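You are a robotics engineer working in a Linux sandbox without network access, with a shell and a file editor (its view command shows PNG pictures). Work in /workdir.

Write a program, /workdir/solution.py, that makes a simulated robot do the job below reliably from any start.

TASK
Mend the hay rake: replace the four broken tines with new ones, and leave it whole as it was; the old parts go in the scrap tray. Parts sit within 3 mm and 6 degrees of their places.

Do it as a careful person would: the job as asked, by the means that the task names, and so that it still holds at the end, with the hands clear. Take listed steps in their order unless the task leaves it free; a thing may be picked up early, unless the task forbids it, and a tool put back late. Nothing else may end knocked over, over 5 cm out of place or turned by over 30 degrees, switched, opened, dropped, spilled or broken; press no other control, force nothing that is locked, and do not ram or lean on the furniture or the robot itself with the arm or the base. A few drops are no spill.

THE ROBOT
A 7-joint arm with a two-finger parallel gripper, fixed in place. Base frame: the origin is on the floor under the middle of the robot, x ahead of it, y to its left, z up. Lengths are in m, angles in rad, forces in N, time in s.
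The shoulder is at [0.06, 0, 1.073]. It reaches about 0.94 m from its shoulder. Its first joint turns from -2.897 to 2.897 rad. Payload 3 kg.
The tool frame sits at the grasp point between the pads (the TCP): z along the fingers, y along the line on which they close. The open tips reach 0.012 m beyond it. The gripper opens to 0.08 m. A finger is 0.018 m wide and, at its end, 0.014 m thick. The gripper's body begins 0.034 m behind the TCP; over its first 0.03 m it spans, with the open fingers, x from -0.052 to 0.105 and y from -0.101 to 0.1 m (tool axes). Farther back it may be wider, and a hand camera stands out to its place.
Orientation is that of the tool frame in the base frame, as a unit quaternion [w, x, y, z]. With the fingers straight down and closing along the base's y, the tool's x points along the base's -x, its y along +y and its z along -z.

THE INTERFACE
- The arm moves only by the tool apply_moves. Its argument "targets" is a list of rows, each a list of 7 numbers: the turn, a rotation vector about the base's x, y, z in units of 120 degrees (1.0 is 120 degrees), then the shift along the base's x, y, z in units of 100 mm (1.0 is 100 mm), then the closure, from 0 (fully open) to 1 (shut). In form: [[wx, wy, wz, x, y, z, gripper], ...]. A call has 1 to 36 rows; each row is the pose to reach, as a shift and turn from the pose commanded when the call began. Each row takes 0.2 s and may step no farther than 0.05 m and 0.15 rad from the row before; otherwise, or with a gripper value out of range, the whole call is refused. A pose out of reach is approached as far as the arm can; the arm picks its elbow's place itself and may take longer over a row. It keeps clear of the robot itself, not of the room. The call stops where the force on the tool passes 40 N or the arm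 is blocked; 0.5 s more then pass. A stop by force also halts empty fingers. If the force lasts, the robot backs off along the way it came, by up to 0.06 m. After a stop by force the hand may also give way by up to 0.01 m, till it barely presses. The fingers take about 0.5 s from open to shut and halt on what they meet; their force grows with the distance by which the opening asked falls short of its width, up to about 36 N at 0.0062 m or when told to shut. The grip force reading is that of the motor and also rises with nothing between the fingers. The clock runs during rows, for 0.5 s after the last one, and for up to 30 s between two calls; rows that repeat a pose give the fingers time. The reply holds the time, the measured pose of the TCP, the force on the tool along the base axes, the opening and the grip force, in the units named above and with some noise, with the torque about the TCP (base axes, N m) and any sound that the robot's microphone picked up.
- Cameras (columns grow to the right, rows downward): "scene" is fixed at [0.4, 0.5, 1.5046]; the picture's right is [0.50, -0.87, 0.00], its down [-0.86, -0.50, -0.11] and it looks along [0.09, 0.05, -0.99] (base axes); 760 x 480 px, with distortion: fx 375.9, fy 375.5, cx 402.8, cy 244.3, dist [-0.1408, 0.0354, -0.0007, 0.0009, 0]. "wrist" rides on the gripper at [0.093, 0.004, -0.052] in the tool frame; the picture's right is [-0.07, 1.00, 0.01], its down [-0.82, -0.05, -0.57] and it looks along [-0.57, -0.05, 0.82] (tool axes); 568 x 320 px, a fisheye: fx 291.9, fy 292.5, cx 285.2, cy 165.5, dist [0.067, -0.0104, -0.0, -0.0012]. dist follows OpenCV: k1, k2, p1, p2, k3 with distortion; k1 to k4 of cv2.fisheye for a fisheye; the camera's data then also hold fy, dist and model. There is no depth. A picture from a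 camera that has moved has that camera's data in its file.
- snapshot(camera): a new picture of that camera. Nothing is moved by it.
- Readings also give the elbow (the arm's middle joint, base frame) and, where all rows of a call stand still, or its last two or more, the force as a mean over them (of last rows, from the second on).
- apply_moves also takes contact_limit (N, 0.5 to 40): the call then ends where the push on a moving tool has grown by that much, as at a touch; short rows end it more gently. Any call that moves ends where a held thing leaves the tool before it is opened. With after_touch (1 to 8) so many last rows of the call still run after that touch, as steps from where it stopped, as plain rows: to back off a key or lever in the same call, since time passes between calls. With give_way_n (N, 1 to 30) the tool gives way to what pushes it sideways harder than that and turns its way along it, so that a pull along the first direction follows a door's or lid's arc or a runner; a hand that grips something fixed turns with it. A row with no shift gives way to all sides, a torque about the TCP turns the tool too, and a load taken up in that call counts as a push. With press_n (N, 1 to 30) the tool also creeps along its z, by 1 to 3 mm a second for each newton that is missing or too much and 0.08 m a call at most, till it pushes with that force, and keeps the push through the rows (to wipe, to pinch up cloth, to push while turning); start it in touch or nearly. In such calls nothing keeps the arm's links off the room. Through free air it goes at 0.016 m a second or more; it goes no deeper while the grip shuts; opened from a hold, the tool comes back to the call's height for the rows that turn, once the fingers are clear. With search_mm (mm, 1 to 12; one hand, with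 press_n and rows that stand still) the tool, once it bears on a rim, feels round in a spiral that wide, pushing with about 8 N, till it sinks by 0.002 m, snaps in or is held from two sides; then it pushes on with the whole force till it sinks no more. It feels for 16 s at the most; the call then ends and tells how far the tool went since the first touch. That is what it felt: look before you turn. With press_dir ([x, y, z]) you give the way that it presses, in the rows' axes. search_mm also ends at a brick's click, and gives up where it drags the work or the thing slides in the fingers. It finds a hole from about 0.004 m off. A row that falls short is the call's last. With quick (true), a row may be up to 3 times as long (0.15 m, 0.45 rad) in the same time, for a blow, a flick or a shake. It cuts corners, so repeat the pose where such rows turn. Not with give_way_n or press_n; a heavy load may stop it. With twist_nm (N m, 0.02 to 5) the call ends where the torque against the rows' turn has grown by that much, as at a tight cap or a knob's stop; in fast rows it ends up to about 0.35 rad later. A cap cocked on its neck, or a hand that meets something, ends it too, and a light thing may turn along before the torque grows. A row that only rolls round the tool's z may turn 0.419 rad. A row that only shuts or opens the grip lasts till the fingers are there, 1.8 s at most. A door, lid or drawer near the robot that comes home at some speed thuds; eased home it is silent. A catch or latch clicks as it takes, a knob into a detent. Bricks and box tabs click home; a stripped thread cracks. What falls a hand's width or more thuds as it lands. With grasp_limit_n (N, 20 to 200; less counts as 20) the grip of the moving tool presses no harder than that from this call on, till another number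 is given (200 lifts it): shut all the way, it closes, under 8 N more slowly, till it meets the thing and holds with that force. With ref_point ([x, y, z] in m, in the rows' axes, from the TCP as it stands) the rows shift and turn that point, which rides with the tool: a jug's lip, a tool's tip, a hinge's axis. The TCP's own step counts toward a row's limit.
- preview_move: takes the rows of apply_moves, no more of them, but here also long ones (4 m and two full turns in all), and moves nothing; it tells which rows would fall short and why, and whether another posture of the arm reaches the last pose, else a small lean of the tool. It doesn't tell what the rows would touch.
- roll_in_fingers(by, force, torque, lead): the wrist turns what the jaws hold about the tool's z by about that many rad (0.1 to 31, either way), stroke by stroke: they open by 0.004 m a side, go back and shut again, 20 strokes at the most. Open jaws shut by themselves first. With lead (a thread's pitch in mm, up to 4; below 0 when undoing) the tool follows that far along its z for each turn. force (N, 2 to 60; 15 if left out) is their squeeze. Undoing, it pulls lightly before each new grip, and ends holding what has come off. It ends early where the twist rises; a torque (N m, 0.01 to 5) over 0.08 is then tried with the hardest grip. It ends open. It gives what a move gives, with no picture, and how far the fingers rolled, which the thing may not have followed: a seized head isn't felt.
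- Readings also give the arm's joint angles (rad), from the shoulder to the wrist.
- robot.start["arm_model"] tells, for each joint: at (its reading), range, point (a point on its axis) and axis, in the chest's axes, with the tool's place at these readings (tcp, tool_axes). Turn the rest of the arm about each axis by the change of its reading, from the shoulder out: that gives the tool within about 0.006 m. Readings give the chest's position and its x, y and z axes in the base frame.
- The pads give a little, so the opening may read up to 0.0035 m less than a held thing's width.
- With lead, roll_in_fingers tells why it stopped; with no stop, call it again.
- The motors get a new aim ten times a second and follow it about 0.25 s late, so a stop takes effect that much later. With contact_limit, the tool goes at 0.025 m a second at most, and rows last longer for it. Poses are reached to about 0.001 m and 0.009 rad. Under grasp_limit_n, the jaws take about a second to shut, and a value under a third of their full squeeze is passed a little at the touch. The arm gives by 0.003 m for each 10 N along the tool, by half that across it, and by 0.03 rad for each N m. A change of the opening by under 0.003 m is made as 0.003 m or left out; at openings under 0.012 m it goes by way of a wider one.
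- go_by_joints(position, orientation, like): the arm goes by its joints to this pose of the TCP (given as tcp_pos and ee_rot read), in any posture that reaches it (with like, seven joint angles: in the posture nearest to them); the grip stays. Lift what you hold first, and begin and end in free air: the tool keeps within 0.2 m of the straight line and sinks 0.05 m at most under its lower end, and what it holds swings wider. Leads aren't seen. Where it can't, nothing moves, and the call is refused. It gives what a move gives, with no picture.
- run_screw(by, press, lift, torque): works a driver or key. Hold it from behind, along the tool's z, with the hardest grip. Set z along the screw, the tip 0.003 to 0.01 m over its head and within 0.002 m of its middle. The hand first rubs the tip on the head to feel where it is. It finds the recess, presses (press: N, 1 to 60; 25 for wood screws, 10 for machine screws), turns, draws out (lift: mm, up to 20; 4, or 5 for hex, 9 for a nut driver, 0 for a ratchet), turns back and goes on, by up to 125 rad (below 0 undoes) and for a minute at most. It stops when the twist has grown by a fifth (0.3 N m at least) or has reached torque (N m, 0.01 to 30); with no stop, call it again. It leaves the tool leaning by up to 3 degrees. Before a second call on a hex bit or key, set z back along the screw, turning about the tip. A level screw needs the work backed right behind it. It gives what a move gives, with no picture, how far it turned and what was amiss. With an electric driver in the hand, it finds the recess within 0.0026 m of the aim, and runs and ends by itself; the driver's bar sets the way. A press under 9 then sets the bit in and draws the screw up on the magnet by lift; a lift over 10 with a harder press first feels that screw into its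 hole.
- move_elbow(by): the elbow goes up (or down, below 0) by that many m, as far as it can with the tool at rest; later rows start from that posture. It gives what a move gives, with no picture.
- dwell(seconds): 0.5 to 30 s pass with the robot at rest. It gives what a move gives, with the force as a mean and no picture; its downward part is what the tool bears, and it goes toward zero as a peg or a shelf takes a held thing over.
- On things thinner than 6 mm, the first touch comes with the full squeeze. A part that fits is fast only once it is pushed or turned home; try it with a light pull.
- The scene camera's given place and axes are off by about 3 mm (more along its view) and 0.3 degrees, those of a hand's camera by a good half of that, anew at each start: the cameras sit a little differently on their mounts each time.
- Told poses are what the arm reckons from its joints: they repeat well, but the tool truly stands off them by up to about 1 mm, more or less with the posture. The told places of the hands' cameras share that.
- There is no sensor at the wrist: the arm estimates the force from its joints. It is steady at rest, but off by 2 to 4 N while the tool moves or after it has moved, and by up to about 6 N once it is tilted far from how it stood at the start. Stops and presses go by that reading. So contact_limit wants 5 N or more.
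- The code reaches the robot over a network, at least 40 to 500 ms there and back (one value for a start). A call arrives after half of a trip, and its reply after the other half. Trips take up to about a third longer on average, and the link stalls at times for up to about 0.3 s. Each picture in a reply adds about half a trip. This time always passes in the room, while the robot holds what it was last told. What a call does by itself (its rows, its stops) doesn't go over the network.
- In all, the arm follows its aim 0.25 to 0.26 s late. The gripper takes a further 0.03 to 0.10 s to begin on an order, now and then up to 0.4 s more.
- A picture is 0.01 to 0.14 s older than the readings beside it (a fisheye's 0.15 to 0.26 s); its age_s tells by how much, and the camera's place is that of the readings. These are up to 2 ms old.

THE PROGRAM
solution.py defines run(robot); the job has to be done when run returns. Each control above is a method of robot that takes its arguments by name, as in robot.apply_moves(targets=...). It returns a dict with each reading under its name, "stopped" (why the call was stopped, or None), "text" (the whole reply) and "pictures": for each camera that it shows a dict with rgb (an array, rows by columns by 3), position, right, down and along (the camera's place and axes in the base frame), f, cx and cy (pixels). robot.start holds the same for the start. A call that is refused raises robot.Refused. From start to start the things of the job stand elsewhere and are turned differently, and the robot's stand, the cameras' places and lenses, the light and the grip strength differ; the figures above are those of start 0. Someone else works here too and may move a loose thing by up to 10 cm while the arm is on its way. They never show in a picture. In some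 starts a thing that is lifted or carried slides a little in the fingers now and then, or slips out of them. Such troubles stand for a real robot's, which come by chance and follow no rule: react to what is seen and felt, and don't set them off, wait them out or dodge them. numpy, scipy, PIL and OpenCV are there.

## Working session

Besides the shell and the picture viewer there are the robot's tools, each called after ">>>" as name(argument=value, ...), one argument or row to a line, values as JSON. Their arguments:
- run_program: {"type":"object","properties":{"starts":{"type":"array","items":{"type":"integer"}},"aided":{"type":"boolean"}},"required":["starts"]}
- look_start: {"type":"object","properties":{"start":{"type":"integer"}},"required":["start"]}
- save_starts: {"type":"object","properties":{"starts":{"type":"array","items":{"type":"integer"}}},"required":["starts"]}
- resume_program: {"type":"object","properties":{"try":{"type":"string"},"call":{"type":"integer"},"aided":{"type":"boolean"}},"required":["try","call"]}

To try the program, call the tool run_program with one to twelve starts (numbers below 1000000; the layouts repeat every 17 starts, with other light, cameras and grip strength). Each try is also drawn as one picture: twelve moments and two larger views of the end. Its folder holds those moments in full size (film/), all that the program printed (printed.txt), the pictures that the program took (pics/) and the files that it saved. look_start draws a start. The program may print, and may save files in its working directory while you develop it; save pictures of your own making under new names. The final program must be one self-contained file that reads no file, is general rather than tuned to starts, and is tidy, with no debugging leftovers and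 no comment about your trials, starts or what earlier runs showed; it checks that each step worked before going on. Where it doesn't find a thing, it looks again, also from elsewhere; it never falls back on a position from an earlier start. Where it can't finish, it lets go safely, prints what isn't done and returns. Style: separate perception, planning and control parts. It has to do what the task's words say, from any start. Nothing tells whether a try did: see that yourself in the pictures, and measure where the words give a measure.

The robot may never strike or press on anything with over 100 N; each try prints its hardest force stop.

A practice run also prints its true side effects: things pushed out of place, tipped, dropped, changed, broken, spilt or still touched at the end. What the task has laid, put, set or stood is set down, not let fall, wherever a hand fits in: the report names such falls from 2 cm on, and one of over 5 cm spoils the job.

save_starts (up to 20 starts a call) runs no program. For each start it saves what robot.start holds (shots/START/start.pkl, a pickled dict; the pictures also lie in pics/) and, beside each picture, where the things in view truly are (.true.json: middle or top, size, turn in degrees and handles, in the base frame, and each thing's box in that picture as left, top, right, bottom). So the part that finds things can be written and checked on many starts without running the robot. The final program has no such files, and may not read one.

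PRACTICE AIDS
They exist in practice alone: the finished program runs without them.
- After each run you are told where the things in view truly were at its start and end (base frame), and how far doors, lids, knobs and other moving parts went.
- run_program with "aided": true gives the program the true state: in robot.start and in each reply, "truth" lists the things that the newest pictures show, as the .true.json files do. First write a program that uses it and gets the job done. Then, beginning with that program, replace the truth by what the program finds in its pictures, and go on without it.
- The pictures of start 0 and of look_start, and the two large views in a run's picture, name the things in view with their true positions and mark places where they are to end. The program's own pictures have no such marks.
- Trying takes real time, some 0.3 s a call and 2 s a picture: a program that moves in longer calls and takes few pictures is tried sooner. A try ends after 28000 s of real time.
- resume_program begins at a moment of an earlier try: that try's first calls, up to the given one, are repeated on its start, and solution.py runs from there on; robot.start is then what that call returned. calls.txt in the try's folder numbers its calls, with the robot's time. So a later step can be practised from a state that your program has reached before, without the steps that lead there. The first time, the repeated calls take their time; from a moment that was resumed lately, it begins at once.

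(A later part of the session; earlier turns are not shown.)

```bash
cd /workdir && cat src/d_ctrl.py src/e_job.py
```

```text
# ======================================================================================
# Control
# ======================================================================================

class Arm:
    """Moves the robot and keeps its latest readings."""

    def __init__(self, robot):
        self.robot, self.reply = robot, robot.start
        self.closure = float(np.clip(1 - self.opening / WIDE, 0, 1))
        self.held = None
        self.sounds = ""
        self.mount = np.zeros(6)
        picture = robot.start["pictures"]["wrist"]
        self.camera = (self.pose.to_tool(np.array(picture["position"])), np.array(picture["along"]) @ self.pose.R)

    @property
    def pose(self):
        w, x, y, z = self.reply["ee_rot"]
        return Pose(np.array(self.reply["tcp_pos"], float), Rotation.from_quat([x, y, z, w]).as_matrix())

    @property
    def opening(self):
        return self.reply["width"]

    @property
    def force(self):
        return np.array(self.reply.get("mean force", self.reply["contact_force"]), float)

    def look(self):
        picture = self.robot.snapshot(camera="wrist")["pictures"]["wrist"]
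        return View(picture, self.pose, self.opening, self.mount)

    def _call(self, control, **arguments):
        try:
            self.reply = control(**arguments)
        except self.robot.Refused as refusal:
            raise Trouble(f"the robot refused a move ({refusal})") from refusal
        self.sounds += str(self.reply.get("heard", ""))
        return self.reply

    def follow(self, poses, **limits):
        """Goes through the poses, a row each. Tells whether something stopped the hand."""
        for first in range(0, len(poses), 36):
            here = self.pose
            rows = [[*(Rotation.from_matrix(pose.R @ here.R.T).as_rotvec() / np.radians(120)).tolist(),
                     *((pose.p - here.p) / 0.1).tolist(), self.closure] for pose in poses[first:first + 36]]
            stopped = self._call(self.robot.apply_moves, targets=rows, **limits)["stopped"]
            if self.held and stopped:
                self._call(self.robot.dwell, seconds=0.5)
            if self.held and self.opening < 0.003:
                part, self.held = self.held.in_base(self.pose), None
                raise Slipped(part)
            if stopped:
                return True
        return False

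    def rest(self):
        self.follow([self.pose])

    def move(self, goal, step=0.035):
        """Goes straight to `goal` through free air."""
        self.sweep(between(self.pose, goal, step))

    def sweep(self, way):
        stopped = self.follow(way)
        if not stopped and 0.003 < np.linalg.norm(self.pose.p - way[-1].p) < 0.025:
            stopped = self.follow(way[-1:])     # after a push, the rows count from beyond where the hand stood
        if stopped or np.linalg.norm(self.pose.p - way[-1].p) > 0.008:
            raise Trouble("the hand did not get where it should")

    def shift(self, by, step=0.002, **limits):
        return self.follow(between(self.pose, self.pose.shifted(by), step), **limits)

    def feel(self, by):
        """Shifts slowly; tells whether the hand or its load touched something."""
        return self.shift(by, contact_limit=6)

    def steer_down(self, point, target, heights):
        """Lowers a point of the tool frame through these heights over `target`, trimming its aim.

        The joints stick a little, so the aim is trimmed on the way rather than at rest.
        """
        for i, height in enumerate(heights):
            miss = target + height * UP - self.pose.to_base(point)
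            if self.shift(miss * (1, 1, 1) if i == 0 else miss * (0.8, 0.8, 1), step=0.004, contact_limit=8):
                return True
        return False

    def open(self, opening):
        self.held = None
        if abs(1 - opening / WIDE - self.closure) > 1e-6:
            self.closure = 1 - opening / WIDE
            self.rest()

    def grip(self, part):
        """Shuts the fingers on a part and notes how it sits in them; tells whether it was there."""
        self.closure = 1.0
        self.rest()
        self.rest()
        if not 0.004 < self.opening < 0.016:
            self.open(NARROW)
            return False
        held = part.in_tool(self.pose)
        self.held = replace(held, foot=held.foot * (1, 0, 1), axis=unit(held.axis * (1, 0, 1)))
        return True

    def ease_off(self):
        for _ in range(4):
            if abs(self.force[2]) < 5:
                break
            self.shift(0.0006 * self.force[2] * UP, step=0.004)

    def press_home(self):
        """Pushes down, a little harder each time, till the part snaps in; tells whether it did."""
        for _ in range(30):
            push = self.force
            if "snap" in self.sounds or np.linalg.norm(push) > 34:
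                break
            if self.shift(at_height(0.0001 * push, -0.002 if push[2] < 15 else -0.0012), step=0.0006):
                break
        self.ease_off()
        return "snap" in self.sounds

    def holds_fast(self):
        """Tries the held part with a light pull."""
        fast = self.shift(0.008 * UP, step=0.0005, contact_limit=5)
        if not fast:
            self.feel(-0.009 * UP)
        return fast

    def wipe(self):
        """Dips the open hand; a part that has stayed on a pad then bears on the floor and is wiped off sideways."""
        idle = self.force[2]
        self.shift(-0.009 * UP)
        if self.force[2] - idle > 3.5:
            self.shift(-0.0006 * max(11 - (self.force[2] - idle), 0) * UP)
            for stroke in (0.011, -0.011):
                if self.force[2] - idle > 3.5:
                    sideways = at_height(stroke * self.pose.R[:, 1], 0)
                    self.shift(sideways)
                    self.shift(-sideways)
                    print('dbg strip', self.force[2] - idle)  #DBG
            self.ease_off()


# ======================================================================================
# The job
# ======================================================================================

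class Job:
    def __init__(self, robot):
        self.arm = Arm(robot)
        self.site = None
        self.broken = []        # the seats that held a stub
        self.scrapped = 0       # stubs seen to have come into the tray
        self.slips = []         # where parts left the fingers

    # ---- getting about and looking

    def hover(self, goal):
        """Goes over the tines to straight above `goal`."""
        arm = self.arm
        way = plan_route(self.site, arm.pose, goal, arm.opening, arm.held)
        if way[0].p[2] - arm.pose.p[2] > 0.004:
            arm.move(way[0], step=0.02)
        arm.sweep(way[1:])

    def withdraw(self):
        arm = self.arm
        above = raised(arm.pose, self.site.tips + 0.013, WIDE, arm.held)
        if above.p[2] - arm.pose.p[2] > 0.004:
            arm.move(above, step=0.015)

    def look_at(self, target, yaw, distance, lean=0.0, roll=0.0):
        arm = self.arm
        pose = plan_look(self.site, arm.camera, target, yaw, distance, lean, roll)
        self.withdraw()
        if not arm.held:
            arm.open(WIDE)
        self.hover(pose)
        pose = raised(pose, self.site.tips + 0.012, arm.opening, arm.held)
        if arm.pose.p[2] - pose.p[2] > 0.01:
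            arm.move(pose)
        arm.rest()
        return arm.look()

    def look_down_on(self, target, distance):
        yaw = bearing(target - SHOULDER)
        return self.look_at(target + 0.13 * distance * heading(yaw), yaw, distance, lean=-0.5)

    def find_rake(self):
        """Looks round from high up, to both sides of where the hand is, till the rake is found."""
        arm = self.arm
        height = BENCH_HEIGHT + 0.41
        ahead = bearing(arm.pose.p - SHOULDER)
        arm.open(WIDE)
        for swing in np.radians([0, -25, 25, -50, 50, -75, 75, -100, 12, -12, 37, -37]):
            yaw = ahead + swing
            if abs(yaw) > 2.0:
                continue
            arm.move(Pose(at_height(arm.pose.p, height), arm.pose.R))
            arm.move(Pose(at_height(SHOULDER + 0.58 * heading(yaw), height), attitude(yaw, -0.3)))
            arm.rest()
            if self.close_in_on_rake(arm.look()):
                return
        raise Trouble("the rake is nowhere to be seen")

    def close_in_on_rake(self, view):
        level = BENCH_HEIGHT + BAR_SIZE[2] - TENON_LENGTH
        score, centre, angle = find_plank(view, BAR_SIZE, level)
        if score < 0.22:
            return False
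        self.site = Site(Row(centre + 0.2 * UP, angle, PITCH, SEATS), ["empty"] * SEATS)
        view = self.look_at(centre, angle + np.pi / 2, 0.5, lean=-0.4)
        score, centre, angle = find_plank(view, BAR_SIZE, level)
        if score < 0.3:
            return False
        rough = Row(centre, angle, PITCH, SEATS)
        self.site = Site(replace(rough, centre=centre + 0.02 * UP), ["whole"] * SEATS,
                         find_leaflet(view, rough, BENCH_HEIGHT))
        front = angle + np.pi / 2
        views = [self.look_at(rough.seat(i) + 0.06 * UP, front + swing, 0.21, roll=roll)
                 for i, swing, roll in ((2, 0.85, 0), (2, -0.85, 0), (5.5, 0, 0.4), (5.5, 0, -0.4),
                                        (9, 0.85, 0), (9, -0.85, 0))]
        rake = fit_rake(views, rough, self.arm.mount)
        if rake is None:
            self.arm.mount[:] = 0
            return False
        whole = [(tine_evidence(views, rake.seat(i), rake.pitch / PITCH) or 0) > TINE_SEEN
                 for i in range(-1, SEATS + 1)]
        off = int(whole[-1]) - int(whole[0])    # a tine beyond an end: the row was counted one off
        rake = replace(rake, centre=rake.centre + off * rake.pitch * rake.along)
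        self.site = Site(rake, ["whole" if there else "stub" for there in whole[1 + off:1 + off + SEATS]])
        self.site.leaflet = find_leaflet(view, rake, self.site.table)
        self.site.tray = find_tray(view, self.site.table)[0]
        return self.site.seats.count("stub") == SPARES

    def places_to_search(self, last):
        """Where a thing was last seen, then spots all along the front of the rake."""
        rake = self.site.rake
        spots = [at_height(rake.centre + s * rake.along - t * rake.across, self.site.table)
                 for t in (0.15, 0.28) for s in (0.0, 0.25, -0.25)]
        return spots if last is None else [at_height(last.centre, self.site.table)] + spots

    def find_tray(self):
        site = self.site
        for spot in self.places_to_search(site.tray):
            for distance in (0.3, 0.33):
                view = self.look_down_on(spot, distance)
                tray, all_seen = find_tray(view, site.table)
                if tray is None:
                    break
                if all_seen and np.linalg.norm(tray.centre - spot) < 0.05:
                    site.tray = tray
                    return view
                spot = tray.centre
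        raise Trouble("the tray is nowhere to be seen")

    def look_round(self, target, row, distance):
        """Two views of a place in a row, a right angle apart."""
        front = row.angle + np.pi / 2
        return [self.look_at(target + 0.055 * UP, front + swing, distance) for swing in (-0.78, 0.78)]

    def find_block(self):
        site, rake = self.site, self.site.rake

        def in_front(points):
            d = points - rake.centre
            return (((d @ rake.across < -0.035) | (np.abs(d @ rake.along) > 0.28)) & (np.abs(d @ rake.along) < 0.62))

        for spot in self.places_to_search(site.block):
            view = self.look_down_on(spot, 0.4)
            score, centre, angle = find_plank(view, BLOCK_SIZE, site.table + 0.018, in_front)
            if score < 0.35:
                continue
            block = Row(at_height(centre, site.table + SPARE_FOOT * site.scale), angle, SPARE_PITCH * site.scale, SPARES)
            views = self.look_round(block.centre, block, 0.21)
            block = match_row(views + [view], block, site.scale, range(SPARES), turn=0.15, stretch=0.0)
            spares = [i for i in range(SPARES) if (tine_evidence(views, block.seat(i), site.scale) or 0) > TINE_SEEN]
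            if spares:
                site.block, site.spares = block, spares
                return
        site.spares = []

    def find_fallen(self, whole):
        """Searches the table for a tine or a stub that has fallen."""
        site = self.site
        level, known = site.table + TINE_RADIUS, site.obstacles()
        spots = [at_height(slip, site.table) for slip in self.slips[::-1]] + self.places_to_search(None)
        for spot in spots + [at_height(site.rake.seat(i), site.table) for i in (0, 5.5, 11)]:
            for rod in find_rods(self.look_down_on(spot, 0.36), level, known, whole):
                middle, lengthwise = rod.mean(0), rod[1] - rod[0]
                yaw = bearing(lengthwise * np.sign(lengthwise @ (middle - SHOULDER)))
                try:
                    views = [self.look_at(middle, yaw, 0.24, lean=-0.45, roll=roll) for roll in (-0.3, 0.3)]
                except Trouble:
                    continue
                rods = [min(find_rods(view, level, known, whole), default=None,
                            key=lambda ends: np.linalg.norm(ends.mean(0) - middle)) for view in views]
                if all(ends is not None for ends in rods):
                    part = locate_lying(views, rods, whole, site.scale, site.table)
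                    if part and (whole or not site.tray.holds(middle)):
                        return part
        raise Trouble("the fallen part is nowhere to be seen")

    # ---- the steps of the repair

    def take(self, part, pose):
        """Comes down on a part and grips it."""
        arm = self.arm
        arm.open(NARROW)
        if arm.steer_down(np.zeros(3), pose.p, np.array([0.8, 0.6, 0.3, 0]) * (arm.pose.p[2] - pose.p[2])):
            raise Trouble("something is in the way of the fingers")
        if not arm.grip(part):
            raise Trouble("the fingers did not find the part")

    def pull_stub(self, seat):
        arm, site = self.arm, self.site
        pose = plan_stub_grip(site, seat)
        self.hover(pose)
        self.take(site.standing(site.rake.seat(seat), whole=False), pose)
        site.seats[seat] = "empty"
        if arm.shift(0.03 * UP):
            site.seats[seat] = "stub"
            arm.open(NARROW)
            raise Trouble(f"the stub in seat {seat + 1} does not come out")
        self.withdraw()

    def lay(self, pose):
        """Lowers the held part to `pose` and lets go, till the shut fingers find nothing between them."""
        arm = self.arm
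        for _ in range(4):
            held = arm.held
            arm.feel(pose.p - 0.001 * UP - arm.pose.p)
            arm.open(NARROW)
            arm.wipe()
            arm.move(pose.shifted(0.02 * UP), step=0.01)
            if not arm.grip(held.in_base(arm.pose)):
                return
            print('dbg still stuck')  #DBG
        raise Trouble("the part does not come off the fingers")

    def scrap(self):
        arm, site = self.arm, self.site
        for last_try in (False, False, True):
            self.find_tray()
            pose = plan_laying(site, arm.held, site.tray, site.table + TRAY_FLOOR, site.litter)
            self.hover(pose)
            arm.move(pose.shifted(0.04 * UP), step=0.02)
            if last_try or tray_in_place(arm.look(), site.tray):
                break
        self.lay(pose)
        if not self.one_more_in_tray():
            raise Trouble("the stub is not to be seen in the tray")

    def one_more_in_tray(self):
        site = self.site
        before, view = len(site.litter), self.find_tray()
        site.litter = find_litter(view, site.tray)
        arrived = len(site.litter) - before > 0.25 * STUB_AREA
        self.scrapped += arrived
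        return arrived

    def take_standing_tine(self, foot, row, seat):
        """Grips the tine that stands near `foot`; tells whether it was there."""
        site = self.site
        foot = locate_tine(self.look_round(foot, row, 0.16), foot, site.scale)
        if foot is None:
            return False
        tine = site.standing(foot, whole=True)
        pose = plan_tine_grip(site, tine, seat)
        self.hover(pose)
        match = tine_match(self.arm.look(), foot, site.scale, 0.003)
        print('dbg last look', match and match[2].max())  #DBG
        if match and match[2].max() < 0.7 * TINE_SEEN:
            return False
        self.take(tine, pose)
        return True

    def take_spare(self, seat):
        arm, site = self.arm, self.site
        for attempt in range(3):
            if attempt or not site.spares:
                self.find_block()
            if not site.spares:
                return self.pick_up(whole=True, seat=seat)
            spare = max(site.spares, key=lambda i: site.block.seat(i) @ site.rake.across)
            if self.take_standing_tine(site.block.seat(spare), site.block, seat):
                site.spares.remove(spare)
                arm.shift(0.025 * UP, step=0.003)
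                return self.withdraw()
        raise Trouble("the new tine is not where it seemed to be")

    def aim_at_seat(self, seat):
        """Brings the held tine over the seat and looks at both; returns the middle of the seat's mouth."""
        arm, site = self.arm, self.site
        mouth = site.mouth(seat)
        self.hover(plan_seating(site, site.rake.seat(seat), arm.held))
        arm.move(arm.pose.shifted(mouth + 0.055 * UP - arm.pose.to_base(arm.held.foot)), step=0.015)
        arm.rest()
        view, tine = arm.look(), arm.held.in_base(arm.pose)
        slid = find_foot(view, tine.foot, tine.axis, site.scale)
        if slid is not None and abs(slid) > 0.0025:
            arm.held = replace(arm.held, foot=arm.held.foot + slid * arm.held.axis)
        hole = find_hole(view, mouth, site.scale)
        return mouth if hole is None else (mouth + view.on_level(hole, mouth[2])) / 2

    def feel_into(self, mouth):
        """Pecks with the held tine on and round `mouth` till it sinks in."""
        arm = self.arm
        for offset in peck_offsets():
            arm.steer_down(arm.held.foot, mouth + offset, [0.011, 0.008, 0.0055, 0.003])
            touched = arm.feel(-0.031 * UP)
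            depth = mouth[2] - arm.pose.to_base(arm.held.foot)[2]
            print('peck', np.round(offset * 1000, 1), 'depth %.1f' % (depth * 1000), touched)  #DBG
            if "snap" in arm.sounds or (touched and depth > 0.009):
                return
            arm.shift((depth + 0.014) * UP, step=0.007)
        raise Trouble("the tine does not find its seat")

    def seat_tine(self, seat):
        mouth = self.aim_at_seat(seat)
        self.arm.sounds = ""
        self.feel_into(mouth)
        self.press_tine(seat)

    def press_tine(self, seat):
        """Presses the held tine, whose foot is in the seat, home and lets go of it."""
        arm, site = self.arm, self.site
        site.seats[seat] = "loose"
        try:
            firm_grip = abs(arm.held.axis[0]) < 0.45
            if "snap" in arm.sounds or (firm_grip and (arm.press_home() or arm.holds_fast())):
                site.seats[seat] = "whole"
        finally:
            arm.open(NARROW)
        self.withdraw()

    def press_again(self, seat):
        rake = self.site.rake
        if not self.take_standing_tine(rake.seat(seat), rake, seat):
            return self.inspect(seat)
        self.arm.sounds = ""
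        self.arm.feel(-0.018 * UP)
        self.press_tine(seat)

    def inspect(self, seat):
        """Looks at a mended seat and notes it if its tine is missing or stands proud."""
        site = self.site
        foot = site.rake.seat(seat)
        views = self.look_round(foot, site.rake, 0.2)
        if locate_tine(views, foot, site.scale) is None:
            if any(find_hole(view, site.mouth(seat), site.scale) is not None for view in views):
                site.seats[seat] = "empty"
        elif (tip_rise(views, foot, site.scale) or 0) > 0.003:
            site.seats[seat] = "loose"

    def pick_up(self, whole, seat=None):
        """Picks a fallen part off the table."""
        arm, site = self.arm, self.site
        part = self.find_fallen(whole)
        pose = plan_pick_up(site, part, seat)
        self.hover(pose)
        arm.open(NARROW)
        arm.move(pose.shifted(0.045 * UP), step=0.015)
        if arm.steer_down(np.zeros(3), pose.p, [0.03, 0.02, 0.006]):
            raise Trouble("something is in the way of the fingers")
        if arm.feel((-0.012 if part.axis[2] == 0 else -0.006) * UP) and part.axis[2] == 0:
            floor = arm.pose.to_base(hand_corners(NARROW))[:, 2].min()
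            print('dbg floor', floor, part.foot[2], site.table)  #DBG
            part = replace(part, foot=at_height(part.foot, floor + TINE_RADIUS * site.scale))
            arm.shift(0.001 * UP)
        if not arm.grip(part):
            raise Trouble("the fingers did not find the part")
        self.withdraw()

    def take_stock(self, part):
        """After a slip: the part may have dropped into a seat, into the block or into the tray."""
        site = self.site
        self.slips.append(part.foot)
        self.arm.open(NARROW)
        seat = min(self.broken, key=lambda i: np.linalg.norm((site.rake.seat(i) - part.foot)[:2]))
        foot = site.rake.seat(seat)
        if site.seats[seat] == "empty" and np.linalg.norm((foot - part.foot)[:2]) < 0.015:
            site.seats[seat] = "loose" if part.whole else "stub"
            self.inspect(seat)
        if part.whole:
            self.find_block()
        else:
            self.one_more_in_tray()

    def next_step(self):
        """Does the next thing that the repair needs; tells whether there was any."""
        held, site = self.arm.held, self.site
        stubs, empty, loose = (site.seats_with(state) for state in ("stub", "empty", "loose"))
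        if held and held.whole:
            self.seat_tine(empty[0])
        elif held:
            self.scrap()
        elif loose:
            self.press_again(loose[0])
        elif stubs and (not empty or stubs[0] <= empty[-1] + 1):
            self.pull_stub(stubs[0])
        elif empty:
            self.take_spare(empty[0])
        elif self.scrapped < len(self.broken):
            self.pick_up(whole=False)
        else:
            for seat in self.broken:
                self.inspect(seat)
            return len(site.seats_with("whole")) < SEATS
        return True

    def mend(self):
        self.find_rake()
        self.broken = self.site.seats_with("stub")
        self.find_block()
        mishaps, slipped = 0, None
        for _ in range(80):
            try:
                if slipped:
                    part, slipped = slipped, None
                    self.take_stock(part)
                elif not self.next_step():
                    return
            except Slipped as slip:
                slipped = slip.part
            except Trouble:
                mishaps += 1
                if mishaps > 6:
                    raise

    def leave(self):
        """Lays down what is still held and lifts the hand clear."""
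        arm, site = self.arm, self.site
        if site is None:
            return
        if arm.held:
            strip = Tray(at_height(site.rake.centre - 0.08 * site.rake.across, site.table), site.rake.angle, 0.3, 0.07)
            pose = plan_laying(site, arm.held, strip, site.table, site.obstacles())
            self.hover(pose)
            self.lay(pose)
        self.withdraw()
        arm.shift(0.06 * UP, step=0.02)

    def undone(self):
        if not self.broken:
            return ["no tine has been replaced"]
        words = {"stub": "still holds its stub", "empty": "is empty", "loose": "has a tine that is not pressed home"}
        faults = [f"seat {i + 1} {words[state]}" for i, state in enumerate(self.site.seats) if state in words]
        if self.scrapped < len(self.broken):
            faults.append(f"only {self.scrapped} old parts were seen in the tray")
        return faults


def run(robot):
    job = Job(robot)
    for stage in (job.mend, job.leave):
        try:
            stage()
        except Trouble as trouble:
            print(f"Stopped: {trouble}.")
    faults = job.undone()
    print(f"Not done: {'; '.join(faults)}." if faults else "The rake is whole and the old parts are in the tray.")
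```

```bash
cd /workdir && cat src/b_perc.py
```

```text
# ======================================================================================
# Perception
# ======================================================================================

TINE_SEEN = 0.48    # outline score from which a tine counts as there
STUB_AREA = 600     # square millimetres that a lying stub covers


class View:
    """A picture of the wrist camera (a fisheye), taken with the tool at `pose`.

    `mount` is the error of the camera's told place, as a shift and a turn in the tool frame.
    All views share that array, so a calibration corrects them all.
    """

    def __init__(self, picture, pose, opening, mount):
        self.pose, self.mount = pose, mount
        self.told_place = np.array(picture["position"], float)
        self.told_axes = np.array([picture["right"], picture["down"], picture["along"]], float)
        self.focal = np.array([picture["f"], picture["fy"]])
        self.middle = np.array([picture["cx"], picture["cy"]])
        self.lens = np.r_[np.array(picture["dist"], float)[::-1], 1.0]
        self.rgb = cv2.GaussianBlur(np.asarray(picture["rgb"], np.float32), (0, 0), 0.6)
        self.free = self._mask_hand(opening)
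        self.rgb *= self._white_balance(opening)

    @property
    def place(self):
        return self.told_place + self.pose.R @ self.mount[:3]

    @property
    def axes(self):
        return self.told_axes @ cv2.Rodrigues(self.pose.R @ self.mount[3:])[0].T

    def project(self, points):
        q = (np.asarray(points) - self.place) @ self.axes.T
        r = np.hypot(q[..., 0], q[..., 1]) + 1e-12
        angle = np.minimum(np.arctan2(r, q[..., 2]), 1.4)
        bent = angle * np.polyval(self.lens, angle ** 2)
        return q[..., :2] * (bent / r)[..., None] * self.focal + self.middle

    def ray(self, pixels):
        m = (np.asarray(pixels, float) - self.middle) / self.focal
        angle = bent = np.linalg.norm(m, axis=-1, keepdims=True) + 1e-12
        for _ in range(8):
            angle = bent / np.polyval(self.lens, angle ** 2)
        return np.concatenate([m * np.sin(angle) / bent, np.cos(angle)], -1) @ self.axes

    def on_level(self, pixels, z):
        d = self.ray(pixels)
        return self.place + d * (z - self.place[2]) / np.minimum(d[..., 2:], -1e-3)

    def sample(self, points):
        """Colours at a 2-D array of points, and which of them the picture shows."""
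        uv = self.project(points).astype(np.float32)
        colours = cv2.remap(self.rgb, uv, None, cv2.INTER_LINEAR, borderMode=cv2.BORDER_REPLICATE)
        return colours, cv2.remap(self.free, uv, None, cv2.INTER_NEAREST) > 0

    def _mask_hand(self, opening):
        free = np.ones(self.rgb.shape[:2], np.uint8)
        for low, high in finger_boxes(opening) + [PALM]:
            ticks = np.linspace(np.subtract(low, 0.002), np.add(high, 0.002), 5)
            grid = np.stack(np.meshgrid(*ticks.T), -1)
            for j in range(4):
                outline = self.project(self.pose.to_base(grid[j:j + 2].reshape(-1, 3)))
                cv2.fillConvexPoly(free, cv2.convexHull(outline.astype(np.int32)), 0)
        return free

    def _white_balance(self, opening):
        """Gains that take the colour cast out of the white fingers."""
        spots = [[(0.01, sign * (opening / 2 + y), z) for y in (0.011, 0.013, 0.015)]
                 for sign in (1, -1) for z in (-0.012, -0.015, -0.018)]
        white = np.median(self.sample(self.pose.to_base(np.array(spots)))[0], axis=(0, 1)) + 1
        return np.clip(white[1] / white, 0.7, 1.4)


def tones(rgb):
    """Log brightness and two colour contrasts: differences in them don't depend on exposure."""
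    r, g, b = np.moveaxis(np.log(rgb + 12.0), -1, 0)
    return np.stack([g, 2 * (r - g), 2 * (g - b)], -1)


def level_grid(centre, angle, half_length, half_width, step):
    """Level points round `centre`; the columns run along `angle`."""
    s = np.arange(-half_length, half_length + step / 2, step)
    t = np.arange(-half_width, half_width + step / 2, step)
    return centre + s[None, :, None] * heading(angle) + t[:, None, None] * heading(angle + np.pi / 2)


def peak(positions, scores):
    """Place (between the samples) and height of the highest score."""
    i = int(np.argmax(scores))
    if 0 < i < len(scores) - 1:
        a, b, c = scores[i - 1:i + 2]
        return positions[i] + (positions[1] - positions[0]) * (a - c) / (2 * (a - 2 * b + c) - 1e-12), b
    return positions[i], scores[i]


def find_plank(view, size, z, allowed=None):
    """The best match of a pale wooden plank on the darker table: (score, centre, angle)."""
    step, half = 0.004, 0.56
    middle = at_height(view.place, z)
    piece = size[0] / 5
    best = (0.0, middle, 0.0)
    for angle in np.radians(np.arange(0, 180, 1.5)):
        grid = level_grid(middle, angle, half, half, step)
        rgb, seen = view.sample(grid)
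        wood = np.log(np.maximum(np.minimum(rgb[..., 0], rgb[..., 1]) - 0.5 * rgb[..., 2], 0) + 10)
        lengthwise = np.ones((1, 7))    # wipes out the tines and clamps that cross the plank
        wood = cv2.morphologyEx(cv2.morphologyEx(wood, cv2.MORPH_OPEN, lengthwise), cv2.MORPH_CLOSE, lengthwise)
        if allowed is not None:
            seen &= allowed(grid)

        def patch(image, length, width):
            return cv2.blur(image, (int(length / step) | 1, int(width / step) | 1))

        def beside(image, along, across):
            return np.roll(image, (-round(across / step), -round(along / step)), (0, 1))

        inner = patch(np.where(seen, wood, 0), piece, 0.7 * size[1])
        side = patch(wood, piece, 0.012)
        gap = size[1] / 2 + 0.015
        ridge = np.tanh(inner - np.maximum(beside(side, 0, gap), beside(side, 0, -gap)))
        pieces = np.stack([beside(ridge, k * piece, 0) for k in range(-2, 3)])
        end = patch(wood, 0.02, 0.7 * size[1])
        ends = sum(np.tanh(beside(end, sign * (size[0] / 2 - 0.014), 0)
                           - beside(end, sign * (size[0] / 2 + 0.014), 0)) for sign in (1, -1))
        score = 0.4 * pieces.mean(0) + 0.4 * pieces.min(0) + 0.1 * ends
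        score[np.linalg.norm(grid - middle, axis=-1) > half - size[0] / 2 - 0.03] = 0
        spot = np.unravel_index(np.argmax(score), score.shape)
        if score[spot] > best[0]:
            best = (float(score[spot]), grid[spot], angle)
    score, centre, angle = best
    return score, centre, angle if heading(angle + np.pi / 2) @ centre > 0 else angle - np.pi


def rod_match(view, foot, axis, heights, radii, reach):
    """How well a rod's two outlines show, for sideways shifts of the rod of up to `reach`.

    Returns (sideways direction, shifts, scores from 0 to 1), or None if too little is in view.
    """
    step = 0.0002
    spine = foot + heights[:, None] * axis
    side = unit(np.cross(axis, foot - view.place))
    n, margin = round(reach / step), round(0.009 / step)
    rgb, seen = view.sample(spine[:, None] + np.arange(-n - margin, n + margin + 1)[:, None] * step * side)
    rows = seen[:, n:n + 2 * margin + 1].all(1)
    pixels = view.project(spine[rows])
    if rows.mean() < 0.4 or np.linalg.norm(pixels[-1] - pixels[0]) < 8:
        return None
    pixel = np.linalg.norm(spine.mean(0) - view.place) / view.focal[0] / step
    slope = gaussian_filter1d(uniform_filter1d(tones(rgb), 5, axis=0), 0.6 * pixel, axis=1, order=1)
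    edge = np.linalg.norm(slope, axis=-1) * pixel * seen
    edge = (edge / (edge + 0.12))[rows]
    columns = margin + np.arange(2 * n + 1)
    width = np.round(radii[rows] / step).astype(int)[:, None]
    left, right = (np.take_along_axis(edge, columns + sign * width, 1) for sign in (-1, 1))
    return side, np.arange(-n, n + 1) * step, np.sqrt(left * right).mean(0)


def tine_match(view, foot, scale, reach, span=(0.030, 0.090), axis=UP):
    heights = np.linspace(*span, 40) * scale
    return rod_match(view, foot, axis, heights, tine_radius(heights, scale), reach)


def match_row(views, row, scale, seats, turn, stretch):
    """Shifts, turns and stretches a roughly known row till its tines lie on the outlines seen."""
    shifts = np.arange(-0.018, 0.0181, 0.001)
    lever = (row.count - 1) / 2 * row.pitch
    turns = np.linspace(-turn, turn, 2 * round(turn * lever / 0.001) + 1)
    stretches = np.linspace(-stretch, stretch, 2 * round(stretch * lever / 0.001) + 1)
    ds, dt, da, dk = np.meshgrid(shifts, shifts, turns, stretches, indexing="ij", sparse=True)
    total = np.zeros((len(shifts), len(shifts), len(turns), len(stretches)))
    for view in views:
        for i in seats:
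            match = tine_match(view, row.seat(i), scale, 0.035)
            if match:
                side, offsets, scores = match
                arm = (row.seat(i) - row.centre) @ row.along
                sideways = (ds + arm * dk) * (side @ row.along) + (dt + arm * da) * (side @ row.across)
                total += np.interp(sideways, offsets, gaussian_filter1d(scores ** 2, 5))
    a, b, c, d = np.unravel_index(np.argmax(total), total.shape)
    return Row(row.centre + shifts[a] * row.along + shifts[b] * row.across,
               row.angle + turns[c], row.pitch * (1 + stretches[d]), row.count)


def tine_evidence(views, foot, scale):
    """How clearly the upper half of a whole tine shows over this seat (0 to 1), or None."""
    matches = [tine_match(view, foot, scale, 0.002, span=(0.066, 0.092)) for view in views]
    scores = [match[2].max() for match in matches if match]
    return float(np.mean(scores)) if scores else None


def tip_match(view, foot, scale, reach):
    """How well a tine's end shows if it is raised by up to `reach`: (rises, scores), or None."""
    step = 0.0004
    rises = np.arange(-reach, reach, step)
    away = unit(at_height(foot - view.place, 0))
    far_edge = foot + TINE_LENGTH * scale * UP + tine_radius(TINE_LENGTH, 1) * away
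    across = np.linspace(-0.001, 0.001, 5)[:, None] * np.cross(UP, away)
    rgb, seen = view.sample(far_edge + rises[:, None, None] * UP + across)
    pixel = 1 / np.linalg.norm(view.project(far_edge + step * UP) - view.project(far_edge))
    if not seen.all() or pixel * step > 0.0015:
        return None
    slope = gaussian_filter1d(tones(rgb).mean(1), 0.6 * pixel, axis=0, order=1)
    edge = np.linalg.norm(slope, axis=-1) * pixel
    return rises, edge / (edge + 0.12)


def fit_rake(views, rough, mount):
    """Fits the rake's row of seats and the camera's mount (in place) to the views together."""
    rake = match_row(views, rough, 1.0, range(SEATS), turn=0.04, stretch=0.06)
    scale = rake.pitch / PITCH
    tips = [tip_match(view, rake.seat(i), scale, 0.022) for view in views for i in range(SEATS)]
    tips = [tip for tip in tips if tip]
    if not tips:
        return None
    rise, _ = peak(tips[0][0], gaussian_filter1d(sum(scores ** 2 for _, scores in tips), 3))
    rake = replace(rake, centre=rake.centre + rise * UP)

    for reach in (0.004, 0.002):
        scale = rake.pitch / PITCH
        sightings = []
        for i in range(SEATS):
            if (tine_evidence(views, rake.seat(i), scale) or 0) < TINE_SEEN:
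                continue
            for view in views:
                foot = rake.seat(i)
                match = tine_match(view, foot, scale, reach)
                if match and match[2].max() > 0.3:
                    foot = foot + peak(*match[1:])[0] * match[0]
                    sightings.append((view, i, False, view.project(foot + 0.06 * UP)))
                    tip = tip_match(view, foot, scale, 2 * reach)
                    if tip and tip[1].max() > 0.4:
                        top = foot + (TINE_LENGTH * scale + peak(*tip)[0]) * UP
                        sightings.append((view, i, True, view.project(top)))
        if len(sightings) < 20:
            return None

        def misses(x):
            row = Row(x[:3], x[3], x[4], SEATS)
            mount[:] = x[5:]
            errors = []
            for view, i, is_tip, pixel in sightings:
                ray = view.ray(pixel)
                normal = unit(np.cross(UP, ray))
                top = row.seat(i) + TINE_LENGTH * row.pitch / PITCH * UP - view.place
                errors.append(top @ np.cross(ray, normal) / 0.0005 if is_tip else top @ normal / 0.00025)
            return np.r_[errors, mount[:3] / 0.0015, mount[3:] / 0.003]

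        fit = least_squares(misses, np.r_[rake.centre, rake.angle, rake.pitch, mount],
                            loss="soft_l1", x_scale=0.001)
        rake = Row(fit.x[:3], fit.x[3], fit.x[4], SEATS)
        errors = misses(fit.x)
    return rake if np.median(np.abs(errors)) < 2 else None


@dataclass
class Tray:
    """`centre` is on the table; the long sides run along `angle`."""
    centre: np.ndarray
    angle: float
    length: float
    width: float

    def holds(self, point, margin=0.0):
        d = point - self.centre
        return ((np.abs(d @ heading(self.angle)) < self.length / 2 + margin)
                & (np.abs(d @ heading(self.angle + np.pi / 2)) < self.width / 2 + margin))


def is_blue(rgb):
    return (rgb[..., 2] > 1.25 * rgb[..., 0] + 3) & (rgb[..., 2] > 1.08 * rgb[..., 1])


def find_tray(view, table):
    """The blue tray, or None. The second value tells whether all of its rim is in view."""
    step = 0.002
    grid = level_grid(at_height(view.place, table + TRAY_RIM), 0.0, 0.6, 0.6, step)
    rgb, seen = view.sample(grid)
    blue = cv2.morphologyEx((is_blue(rgb) & seen).astype(np.uint8), cv2.MORPH_OPEN, np.ones((2, 2)))
    blue = cv2.morphologyEx(blue, cv2.MORPH_CLOSE, np.ones((9, 9)))
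    outlines = cv2.findContours(blue, cv2.RETR_EXTERNAL, cv2.CHAIN_APPROX_NONE)[0]
    for outline in sorted(outlines, key=cv2.contourArea, reverse=True)[:3]:
        columns, rows = outline[:, 0].T
        corners = cv2.boxPoints(cv2.minAreaRect(grid[rows, columns, :2].astype(np.float32)))
        short, long = sorted((corners[1] - corners[0], corners[2] - corners[1]), key=np.linalg.norm)
        tray = Tray(at_height(corners.mean(0), table), bearing(long), np.linalg.norm(long), np.linalg.norm(short))
        if 0.07 < tray.width < 0.20 and 0.10 < tray.length < 0.27:
            return tray, bool(cv2.erode(seen.astype(np.uint8), np.ones((5, 5)))[rows, columns].mean() > 0.88)
    return None, False


def tray_in_place(view, tray):
    """Whether the picture shows the tray where it was last seen."""
    grid = level_grid(tray.centre + TRAY_RIM * UP, tray.angle, tray.length / 2 + 0.1, tray.width / 2 + 0.1, 0.003)
    rgb, seen = view.sample(grid)
    blue, inside = is_blue(rgb) & seen, tray.holds(grid) & seen
    return (blue & inside).sum() > 0.5 * inside.sum() and (blue & ~tray.holds(grid, 0.018)).sum() < 0.04 * inside.sum()


def find_litter(view, tray):
    """The points, a millimetre apart, where something lies on the tray's floor."""
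    grid = level_grid(tray.centre + (TRAY_FLOOR + TINE_RADIUS) * UP, tray.angle,
                      tray.length / 2 + 0.02, tray.width / 2 + 0.02, 0.001)
    rgb, seen = view.sample(grid)
    blue = (is_blue(rgb) & seen).astype(np.uint8)
    if not blue.any():
        return np.zeros((0, 3))
    inside = cv2.fillConvexPoly(np.zeros_like(blue), cv2.convexHull(cv2.findNonZero(blue)), 1)
    covered = (rgb[..., 2] < 1.12 * rgb[..., 0]) & seen & (cv2.erode(inside, np.ones((7, 7))) > 0)
    return grid[cv2.morphologyEx(covered.astype(np.uint8), cv2.MORPH_OPEN, np.ones((4, 4))) > 0]


def find_leaflet(view, rake, table):
    """Points on the table along the lower edge of the leaflet behind the rake."""
    step = 0.003
    base = at_height(rake.centre, table)
    grid = level_grid(base + 0.14 * rake.across, rake.angle, 0.36, 0.105, step)
    rgb, seen = view.sample(grid)
    front, front_seen = view.sample(level_grid(base - 0.04 * rake.across, rake.angle, 0.25, 0.01, step))
    if not front_seen.any():
        return np.zeros((0, 3))
    darkest = rgb.min(-1)
    paper = seen & (darkest > np.median(front[front_seen].min(-1)) + 35) & (darkest > 0.5 * rgb.max(-1))
    paper = cv2.morphologyEx(paper.astype(np.uint8), cv2.MORPH_CLOSE, np.ones((3, 3)))
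    paper = cv2.morphologyEx(paper, cv2.MORPH_OPEN, np.ones((9, 9)), borderType=cv2.BORDER_CONSTANT, borderValue=0)
    columns = np.flatnonzero(paper.any(0))[::3]
    return grid[paper.argmax(0)[columns], columns]


def locate_tine(views, foot, scale):
    """Where the upright tine near `foot` stands, from views in different directions, or None."""
    sides, offsets = [], []
    for view in views:
        match = tine_match(view, foot, scale, 0.007, span=(0.026, 0.085))
        if match and match[2].max() > TINE_SEEN:
            sides.append(match[0][:2])
            offsets.append(peak(*match[1:])[0])
    if len(sides) < 2 or np.linalg.svd(sides, compute_uv=False)[1] < 0.4:
        return None
    shift = np.linalg.lstsq(sides, offsets, rcond=None)[0]
    foot = foot + at_height(shift, 0)
    if np.abs(sides @ shift - offsets).max() > 0.0015 or (tine_evidence(views, foot, scale) or 0) < TINE_SEEN:
        return None
    return foot


def find_hole(view, mouth, scale):
    """The pixel in the middle of the dark, empty seat near `mouth`, or None."""
    step = 0.00025
    grid = level_grid(mouth, 0.0, 0.011, 0.011, step)
    rgb, seen = view.sample(grid)
    distance = np.linalg.norm(grid - mouth, axis=-1)
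    if not seen[distance < 0.008].all():
        return None
    grey = rgb[..., 1]
    wood, dark = np.median(grey[distance > 0.007]), np.percentile(grey[distance < 0.006], 8)
    if dark > 0.55 * wood:
        return None
    _, labels, stats, _ = cv2.connectedComponentsWithStats((grey < 0.62 * wood + 0.38 * dark).astype(np.uint8))
    blob = np.argmax(np.bincount(labels[distance < 0.006], minlength=2)[1:]) + 1
    if not 0.6 < stats[blob, cv2.CC_STAT_AREA] * step ** 2 / (np.pi * (TENON_RADIUS * scale) ** 2) < 1.8:
        return None
    return view.project(grid[labels == blob].mean(0))


def find_foot(view, foot, axis, scale):
    """How far the held tine's foot, pale against the table, seems to have moved along its axis, or None."""
    step, reach = 0.0004, 0.03
    side = unit(np.cross(axis, foot - view.place))
    rises = np.arange(reach, -reach, -step)
    spine = foot + rises[:, None] * axis + TENON_RADIUS * scale * np.cross(axis, side)
    rgb, _ = view.sample(spine[:, None] + np.linspace(-0.0015, 0.0015, 5)[:, None] * side)
    green = rgb[..., 1].mean(1)
    drop = -gaussian_filter1d(green, 1.3, order=1)
    for i in range(12, len(rises) - 12):
        if drop[i] == drop[i - 6:i + 7].max() and np.median(green[i + 3:i + 12]) < 0.7 * np.median(green[i - 12:i - 3]):
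            return peak(rises[i - 1:i + 2], drop[i - 1:i + 2])[0]
    return None


def tip_rise(views, foot, scale):
    """How far the tine's tip stands above where it belongs, or None."""
    tips = [tip for tip in (tip_match(view, foot, scale, 0.012) for view in views) if tip]
    return peak(tips[0][0], gaussian_filter1d(sum(scores ** 2 for _, scores in tips), 2))[0] if tips else None


def find_rods(view, level, known, whole):
    """Stray rods of a tine's or a stub's colour, each by its two ends as they show on the level.

    `known` are balls (x, y, z, radius) that fill the things whose places are known.
    """
    step, half = 0.001, 0.35
    grid = level_grid(at_height(view.place, level), 0.0, half, half, step)
    rgb, seen = view.sample(grid)
    ground = cv2.medianBlur(np.clip(rgb, 0, 255).astype(np.uint8), 71) + 8.0
    if whole:
        odd = (rgb[..., :2] + 8 > (1.15, 1.45) * ground[..., :2]).all(-1) & (rgb[..., 0] > 1.15 * rgb[..., 2])
    else:
        redness = np.log((rgb[..., 0] + 8) / (rgb[..., 2] + 8))
        odd = (redness > -0.1) & (redness < 0.55 * np.log(ground[..., 0] / ground[..., 2]))
    odd = (odd & seen).astype(np.uint8)
    for *centre, z, radius in known[known[:, 2] < view.place[2] - 0.02]:
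        gain = (view.place[2] - level) / (view.place[2] - z) / step
        column, row = (centre - view.place[:2]) * gain + half / step
        cv2.circle(odd, (round(column), round(row)), round((radius + 0.002) * gain), 0, -1)
    odd = cv2.morphologyEx(cv2.morphologyEx(odd, cv2.MORPH_CLOSE, np.ones((3, 3))), cv2.MORPH_OPEN, np.ones((3, 3)))
    _, labels, stats, _ = cv2.connectedComponentsWithStats(odd)
    length = TINE_LENGTH if whole else STUB_LENGTH
    rods = []
    for label in np.flatnonzero((stats[:, cv2.CC_STAT_AREA] > 200) & (stats[:, cv2.CC_STAT_AREA] < 2500)):
        points = grid[labels == label]
        middle = points.mean(0)
        axes = np.linalg.svd(points - middle, full_matrices=False)[2]
        along, across = axes[:2] @ (points - middle).T
        if 0.45 * length < np.ptp(along) < 1.3 * length and 0.0075 < across.std() * np.sqrt(12) < 0.018:
            rods.append(middle + np.outer([along.min(), along.max()], axes[0]))
    return rods


def locate_lying(views, rods, whole, scale, table):
    """The part that shows as these rods in views from both of its sides, or None."""
    length, radius = (TINE_LENGTH if whole else STUB_LENGTH) * scale, TINE_RADIUS * scale
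    planes = [(view.place, unit(np.cross(*(rod - view.place)))) for view, rod in zip(views, rods)]
    axis = np.cross(planes[0][1], planes[1][1])
    if np.linalg.norm(axis) < 0.25:
        return None
    axis = unit(axis) * np.copysign(1, axis[2])
    ends = np.array([view.place + (end - view.place) * ((place - view.place) @ normal) / ((end - view.place) @ normal)
                     for view, rod, (place, normal) in zip(views, rods, planes[::-1]) for end in rod])
    low, high = ends[np.argmin(ends @ axis)], ends[np.argmax(ends @ axis)]
    print('dbg lying', low, high, np.linalg.norm(high - low))  #DBG
    if not (-0.008 < low[2] - table < 0.02 and high[2] - table < 0.07 and np.linalg.norm(high - low) < 1.2 * length):
        return None
    if axis[2] < 0.15:
        middle, axis = (low + high) / 2, unit(at_height(axis, 0))
        low = at_height(middle, max(middle[2], table + radius)) - length / 2 * axis

    def fit(part):
        matches = [tine_match(view, part.foot, scale, 0.002, span, part.axis)
                   for view in views for span in ((0.002, 0.024), (0.078, 0.098))]
        return sum(match[2].max() for match in matches if match)

    print('dbg fits', fit(Part(whole, low, axis, length)), fit(Part(whole, low + length * axis, -axis, length)))  #DBG
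    return max(Part(whole, low, axis, length), Part(whole, low + length * axis, -axis, length), key=fit)
```

```bash
cd /workdir && cat src/z_dbg.py f_drop.py ld.py vl.py sm.py; ls runs/017_start205; tail -20 runs/017_start205/trace.txt | cut -c1-250
```

```text
# ---------------- development only ----------------
import pickle as _pk, time as _tm, traceback as _tb
_LOG=[];_TXT=[]
np.set_printoptions(precision=4,suppress=True,linewidth=200)
def _say(*a): _TXT.append(' '.join(str(x) for x in a))
def _fmt(x):
    if isinstance(x,Pose):
        t,y=tilt_and_yaw(x);return 'Pose(%s yaw %.0f tilt %.0f)'%(x.p,np.degrees(y),np.degrees(np.linalg.norm(t)))
    if isinstance(x,View): return 'V%d'%x.idx
    if isinstance(x,(Site,Job,Arm)) or callable(x): return ''
    if isinstance(x,(list,tuple)): return '['+','.join(_fmt(y) for y in x[:8])+']'
    if isinstance(x,np.ndarray) and x.shape==(2,3): return str(x[:,:2].ravel())
    if isinstance(x,np.ndarray) and x.size>8: return 'arr%s'%(x.shape,)
    if isinstance(x,(float,np.floating)): return '%.4f'%x
    if hasattr(x,'__dataclass_fields__'): return type(x).__name__+'('+' '.join(_fmt(getattr(x,k)) for k in x.__dataclass_fields__)+')'
    return str(x)
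def _trace(f,name,pre=False):
    def g(*a,**k):
        if pre: _say('>>',name,*[_fmt(x) for x in a])
        t=_tm.process_time()
        try: r=f(*a,**k)
        except Trouble as e:
            _say('!!',name,repr(e)); raise
        if not pre: _say('  =',name,*[_fmt(x) for x in a],'->',_fmt(r),'(%.1fs)'%(_tm.process_time()-t))
        if name=='find_hole' and r is not None: _say('  hole-lattice',np.round((a[0].on_level(r,a[1][2])-a[1])@a[0].pose.R*1000,2))
        return r
    return g
for _n in list(globals()):
    if _n.startswith(('find_','locate_','fit_','tray_in','tip_rise','plan_')) and _n not in('plan_route','plan_look'): globals()[_n]=_trace(globals()[_n],_n)
for _n,_f in list(vars(Job).items()):
    if callable(_f) and _n not in ('__init__','hover','withdraw','look_at','look_down_on','look_round','places_to_search','next_step','undone'): setattr(Job,_n,_trace(_f,_n,True))
_vi=View.__init__
def _vinit(self,picture,pose,opening,mount,*a):
    _vi(self,picture,pose,opening,mount,*a);self.idx=len(_LOG);_LOG.append(dict(pic=picture,p=pose.p,R=pose.R,w=opening,mount=mount,held=vars(a[0]) if a and a[0] else None))
View.__init__=_vinit
class _Proxy:
    def __init__(s,r): s._r=r;s.start=r.start;s.Refused=r.Refused;s.n=0
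    def __getattr__(s,name):
        def f(**k):
            l=_fault(s,name,k) if '_fault' in globals() else None
            if l is None: l=getattr(s._r,name)(**k);s.n+=1
            if name=='snapshot': _say('   #%d snap V%d'%(s.n,len(_LOG)))
            elif 'tcp_pos' in l:
                _say('   #%d'%s.n,name[:5],len(k.get('targets',[])),l['clock'],l['tcp_pos'],'F',l['contact_force'],'w',l['width'],'g',l['finger_force'],l.get('heard',''),('STOP '+str(l['stopped'])[11:70]) if l['stopped'] else '')
            return l
        return f
_run=run;_print=print
def print(*a):
    _say('PRINT',*a)
    if not str(a[0]).startswith(('peck','dbg','The rake is whole')): _print(*a)
def run(robot):
    p=_Proxy(robot)
    try: _run(p)
    except Exception: _say(_tb.format_exc());_print('CRASH',_tb.format_exc()[-300:])
    _print('pecks',sum(t.startswith('PRINT peck') for t in _TXT),'snaps',sum(' snap ' in t and 'snap V' not in t and t.startswith('   #') for t in _TXT),'troubles',sorted(set(t.split(' ',2)[2] for t in _TXT if t.startswith('!!'))))
    open('trace.txt','w').write('\n'.join(_TXT)+'\n')
    for l in _LOG:
        l['pic']=dict(l['pic']);l['pic']['rgb']=cv2.imencode('.png',l['pic']['rgb'])[1]
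    _pk.dump(_LOG,open('log.pkl','wb'))

_F={}
def _fault(s,name,k):
    """practice only: lets one stub and one tine go in mid-carry"""
    if not _F:
        rng=np.random.default_rng(int(abs(s.start['tcp_pos'][0])*1e4+abs(s.start['tcp_pos'][1])*1e7));_F.update(rng=rng,carry=0,was=False,which={int(rng.choice([1,3,4])),int(rng.choice([2,5,6]))},w=1)
    if name!='apply_moves': return None
    T=k['targets'];shut=T[0][6]==1
    long=shut and np.hypot(*T[-1][3:5])>0.8
    if not shut: _F['was']=False
    if long and not _F['was']:
        _F['was']=True;_F['carry']+=1
        if _F['carry'] in _F['which']:
            n=int(_F['rng'].integers(1,len(T)))
            s._r.apply_moves(targets=T[:n]+[t[:6]+[0.7] for t in T[n:n+1]])
            l=dict(s._r.apply_moves(targets=[[0]*6+[1]]));s.n+=2;l['stopped']='stopped in forced drop';_say('DROP',_F['carry'])
            return l
import glob,re,numpy as np,pickle,cv2
from PIL import Image
exec(open('src/a_head.py').read()+open('src/b_perc.py').read()+open('src/c_plan.py').read())
np.set_printoptions(precision=3,suppress=True,linewidth=200)
class Run:
    def __init__(s,d):
        s.d=d;s.name=d.split('start')[1];s.T=open(d+'/trace.txt').read();s.L=pickle.load(open(d+'/log.pkl','rb'))
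        m=re.findall(r'= fit_rake.*-> Row\(\[(.*?)\] (\S+) (\S+)',s.T)
        if m: m=m[-1];s.rake=Row(np.array(m[0].split(),float),float(m[1]),float(m[2]),12);s.site=Site(s.rake,['whole']*12)
    def v(s,i):
        l=s.L[int(i)];p=dict(l['pic']);p['rgb']=cv2.imdecode(p['rgb'],1);return View(p,Pose(l['p'],l['R']),l['w'],l['mount'])
def runs(*pats): return [Run(d) for p in pats for d in sorted(glob.glob('runs/'+p))]
import sys,pickle,cv2,numpy as np
from PIL import Image
from mont import mont
L=pickle.load(open(sys.argv[1]+'/log.pkl','rb'))
idx=[int(i) for i in sys.argv[4:]] or range(len(L))
sc=float(sys.argv[2]);ims=[]
for i in idx:
    r=L[i]['pic']['rgb'];r=r if r.ndim==3 else cv2.imdecode(r,1);im=cv2.resize(r,None,fx=sc,fy=sc,interpolation=cv2.INTER_CUBIC);cv2.putText(im,str(i),(5,25),0,0.9,(255,255,0),2);ims.append(im)
Image.fromarray(mont(ims,int(sys.argv[3]))).save('v/a.png')
import sys,re,glob,numpy as np
for d in sorted(sum([glob.glob('runs/'+a+'*') for a in sys.argv[1:]],[])):
    S=open(d+'/trace.txt').read();T=S.split('\n')
    def rg(pat,k=1,fmt='%.1f'):
        v=re.findall(pat,S);n=sum(x=='None' for x in v);v=[float(x)*k for x in v if x!='None']
        return ((fmt+'..'+fmt)%(min(v),max(v)) if v else '')+('+%dNone'%n if n else '')
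    c=np.array([[float(a),float(b)] for a,b in re.findall(r'= find_tray.*Tray\(\[ *(\S+) +(\S+) .*True',S)])
    print(d[14:],'foot',rg(r'= find_foot.*-> (\S+)',1000),'hole',len(re.findall('hole-lat',S)),'tip',rg(r'= tip_rise.*-> (\S+)',1000),'look',rg(r'last look (\S+)',1,'%.2f'),
      'depth',rg(r'peck.*depth (\S+)'),'inplace',''.join(x[0] for x in re.findall(r'= tray_in.*-> (\S+)',S)),'wipes',S.count('dbg strip'),'stuck',S.count('still stuck'),
      'traymv %.0f'%(np.linalg.norm(c-c[0],axis=1).max()*1000),'locNone',len(re.findall(r'= locate_tine.*-> None',S)),'g',rg(r' g ([\d.]+)')[5:])
calls.txt
film
film.png
log.pkl
pics
printed.txt
solution.py
trace.txt
  = find_rods V183 0.7553 arr(1770, 4) True -> [[0.483  0.3898 0.4063 0.4511],[0.2223 0.6657 0.1799 0.6836]] (0.1s)
   #720 apply 15 1076.3 [0.5095, 0.449, 0.911] F [-0.7, -1.8, 1.5] w 0.0799 g 0.1  
   #721 apply 1 1077.2 [0.5096, 0.4488, 0.9112] F [-0.7, -1.8, 1.3] w 0.0799 g 0.0  
   #722 snap V184
   #723 apply 6 1079.3 [0.4562, 0.38, 0.9111] F [0.8, -2.5, -0.9] w 0.0799 g 0.1  
   #724 apply 1 1080.1 [0.456, 0.3803, 0.911] F [0.7, -2.5, -0.9] w 0.0799 g 0.0  
   #725 snap V185
  = find_rods V184 0.7553 arr(1770, 4) True -> [[0.4832 0.3891 0.4061 0.4522]] (0.1s)
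  = find_rods V185 0.7553 arr(1770, 4) True -> [[0.4838 0.3889 0.4068 0.4509]] (0.1s)
PRINT dbg lying [0.4058 0.452  0.7544] [0.4837 0.3889 0.7557] 0.10015670277379038
PRINT dbg fits 2.8125130441473107 3.1251645685427243
  = locate_lying [V184,V185] [[0.4832 0.3891 0.4061 0.4522],[0.4838 0.3889 0.4068 0.4509]] True 0.9789 0.7493 -> Part(True [0.483  0.3895 0.7552] [-0.7769  0.6296 -0.    ] 0.0984) (0.0s)
!! plan_pick_up Trouble('the hand cannot get at the fallen part')
!! pick_up Trouble('the hand cannot get at the fallen part')
!! take_spare Trouble('the hand cannot get at the fallen part')
!! mend Trouble('the hand cannot get at the fallen part')
PRINT Stopped: the hand cannot get at the fallen part.
>> leave 
   #726 apply 4 1082.0 [0.4551, 0.3801, 0.971] F [0.7, -2.7, -1.0] w 0.0799 g 0.1  
PRINT Not done: seat 10 is empty; only 3 old parts were seen in the tray.
```

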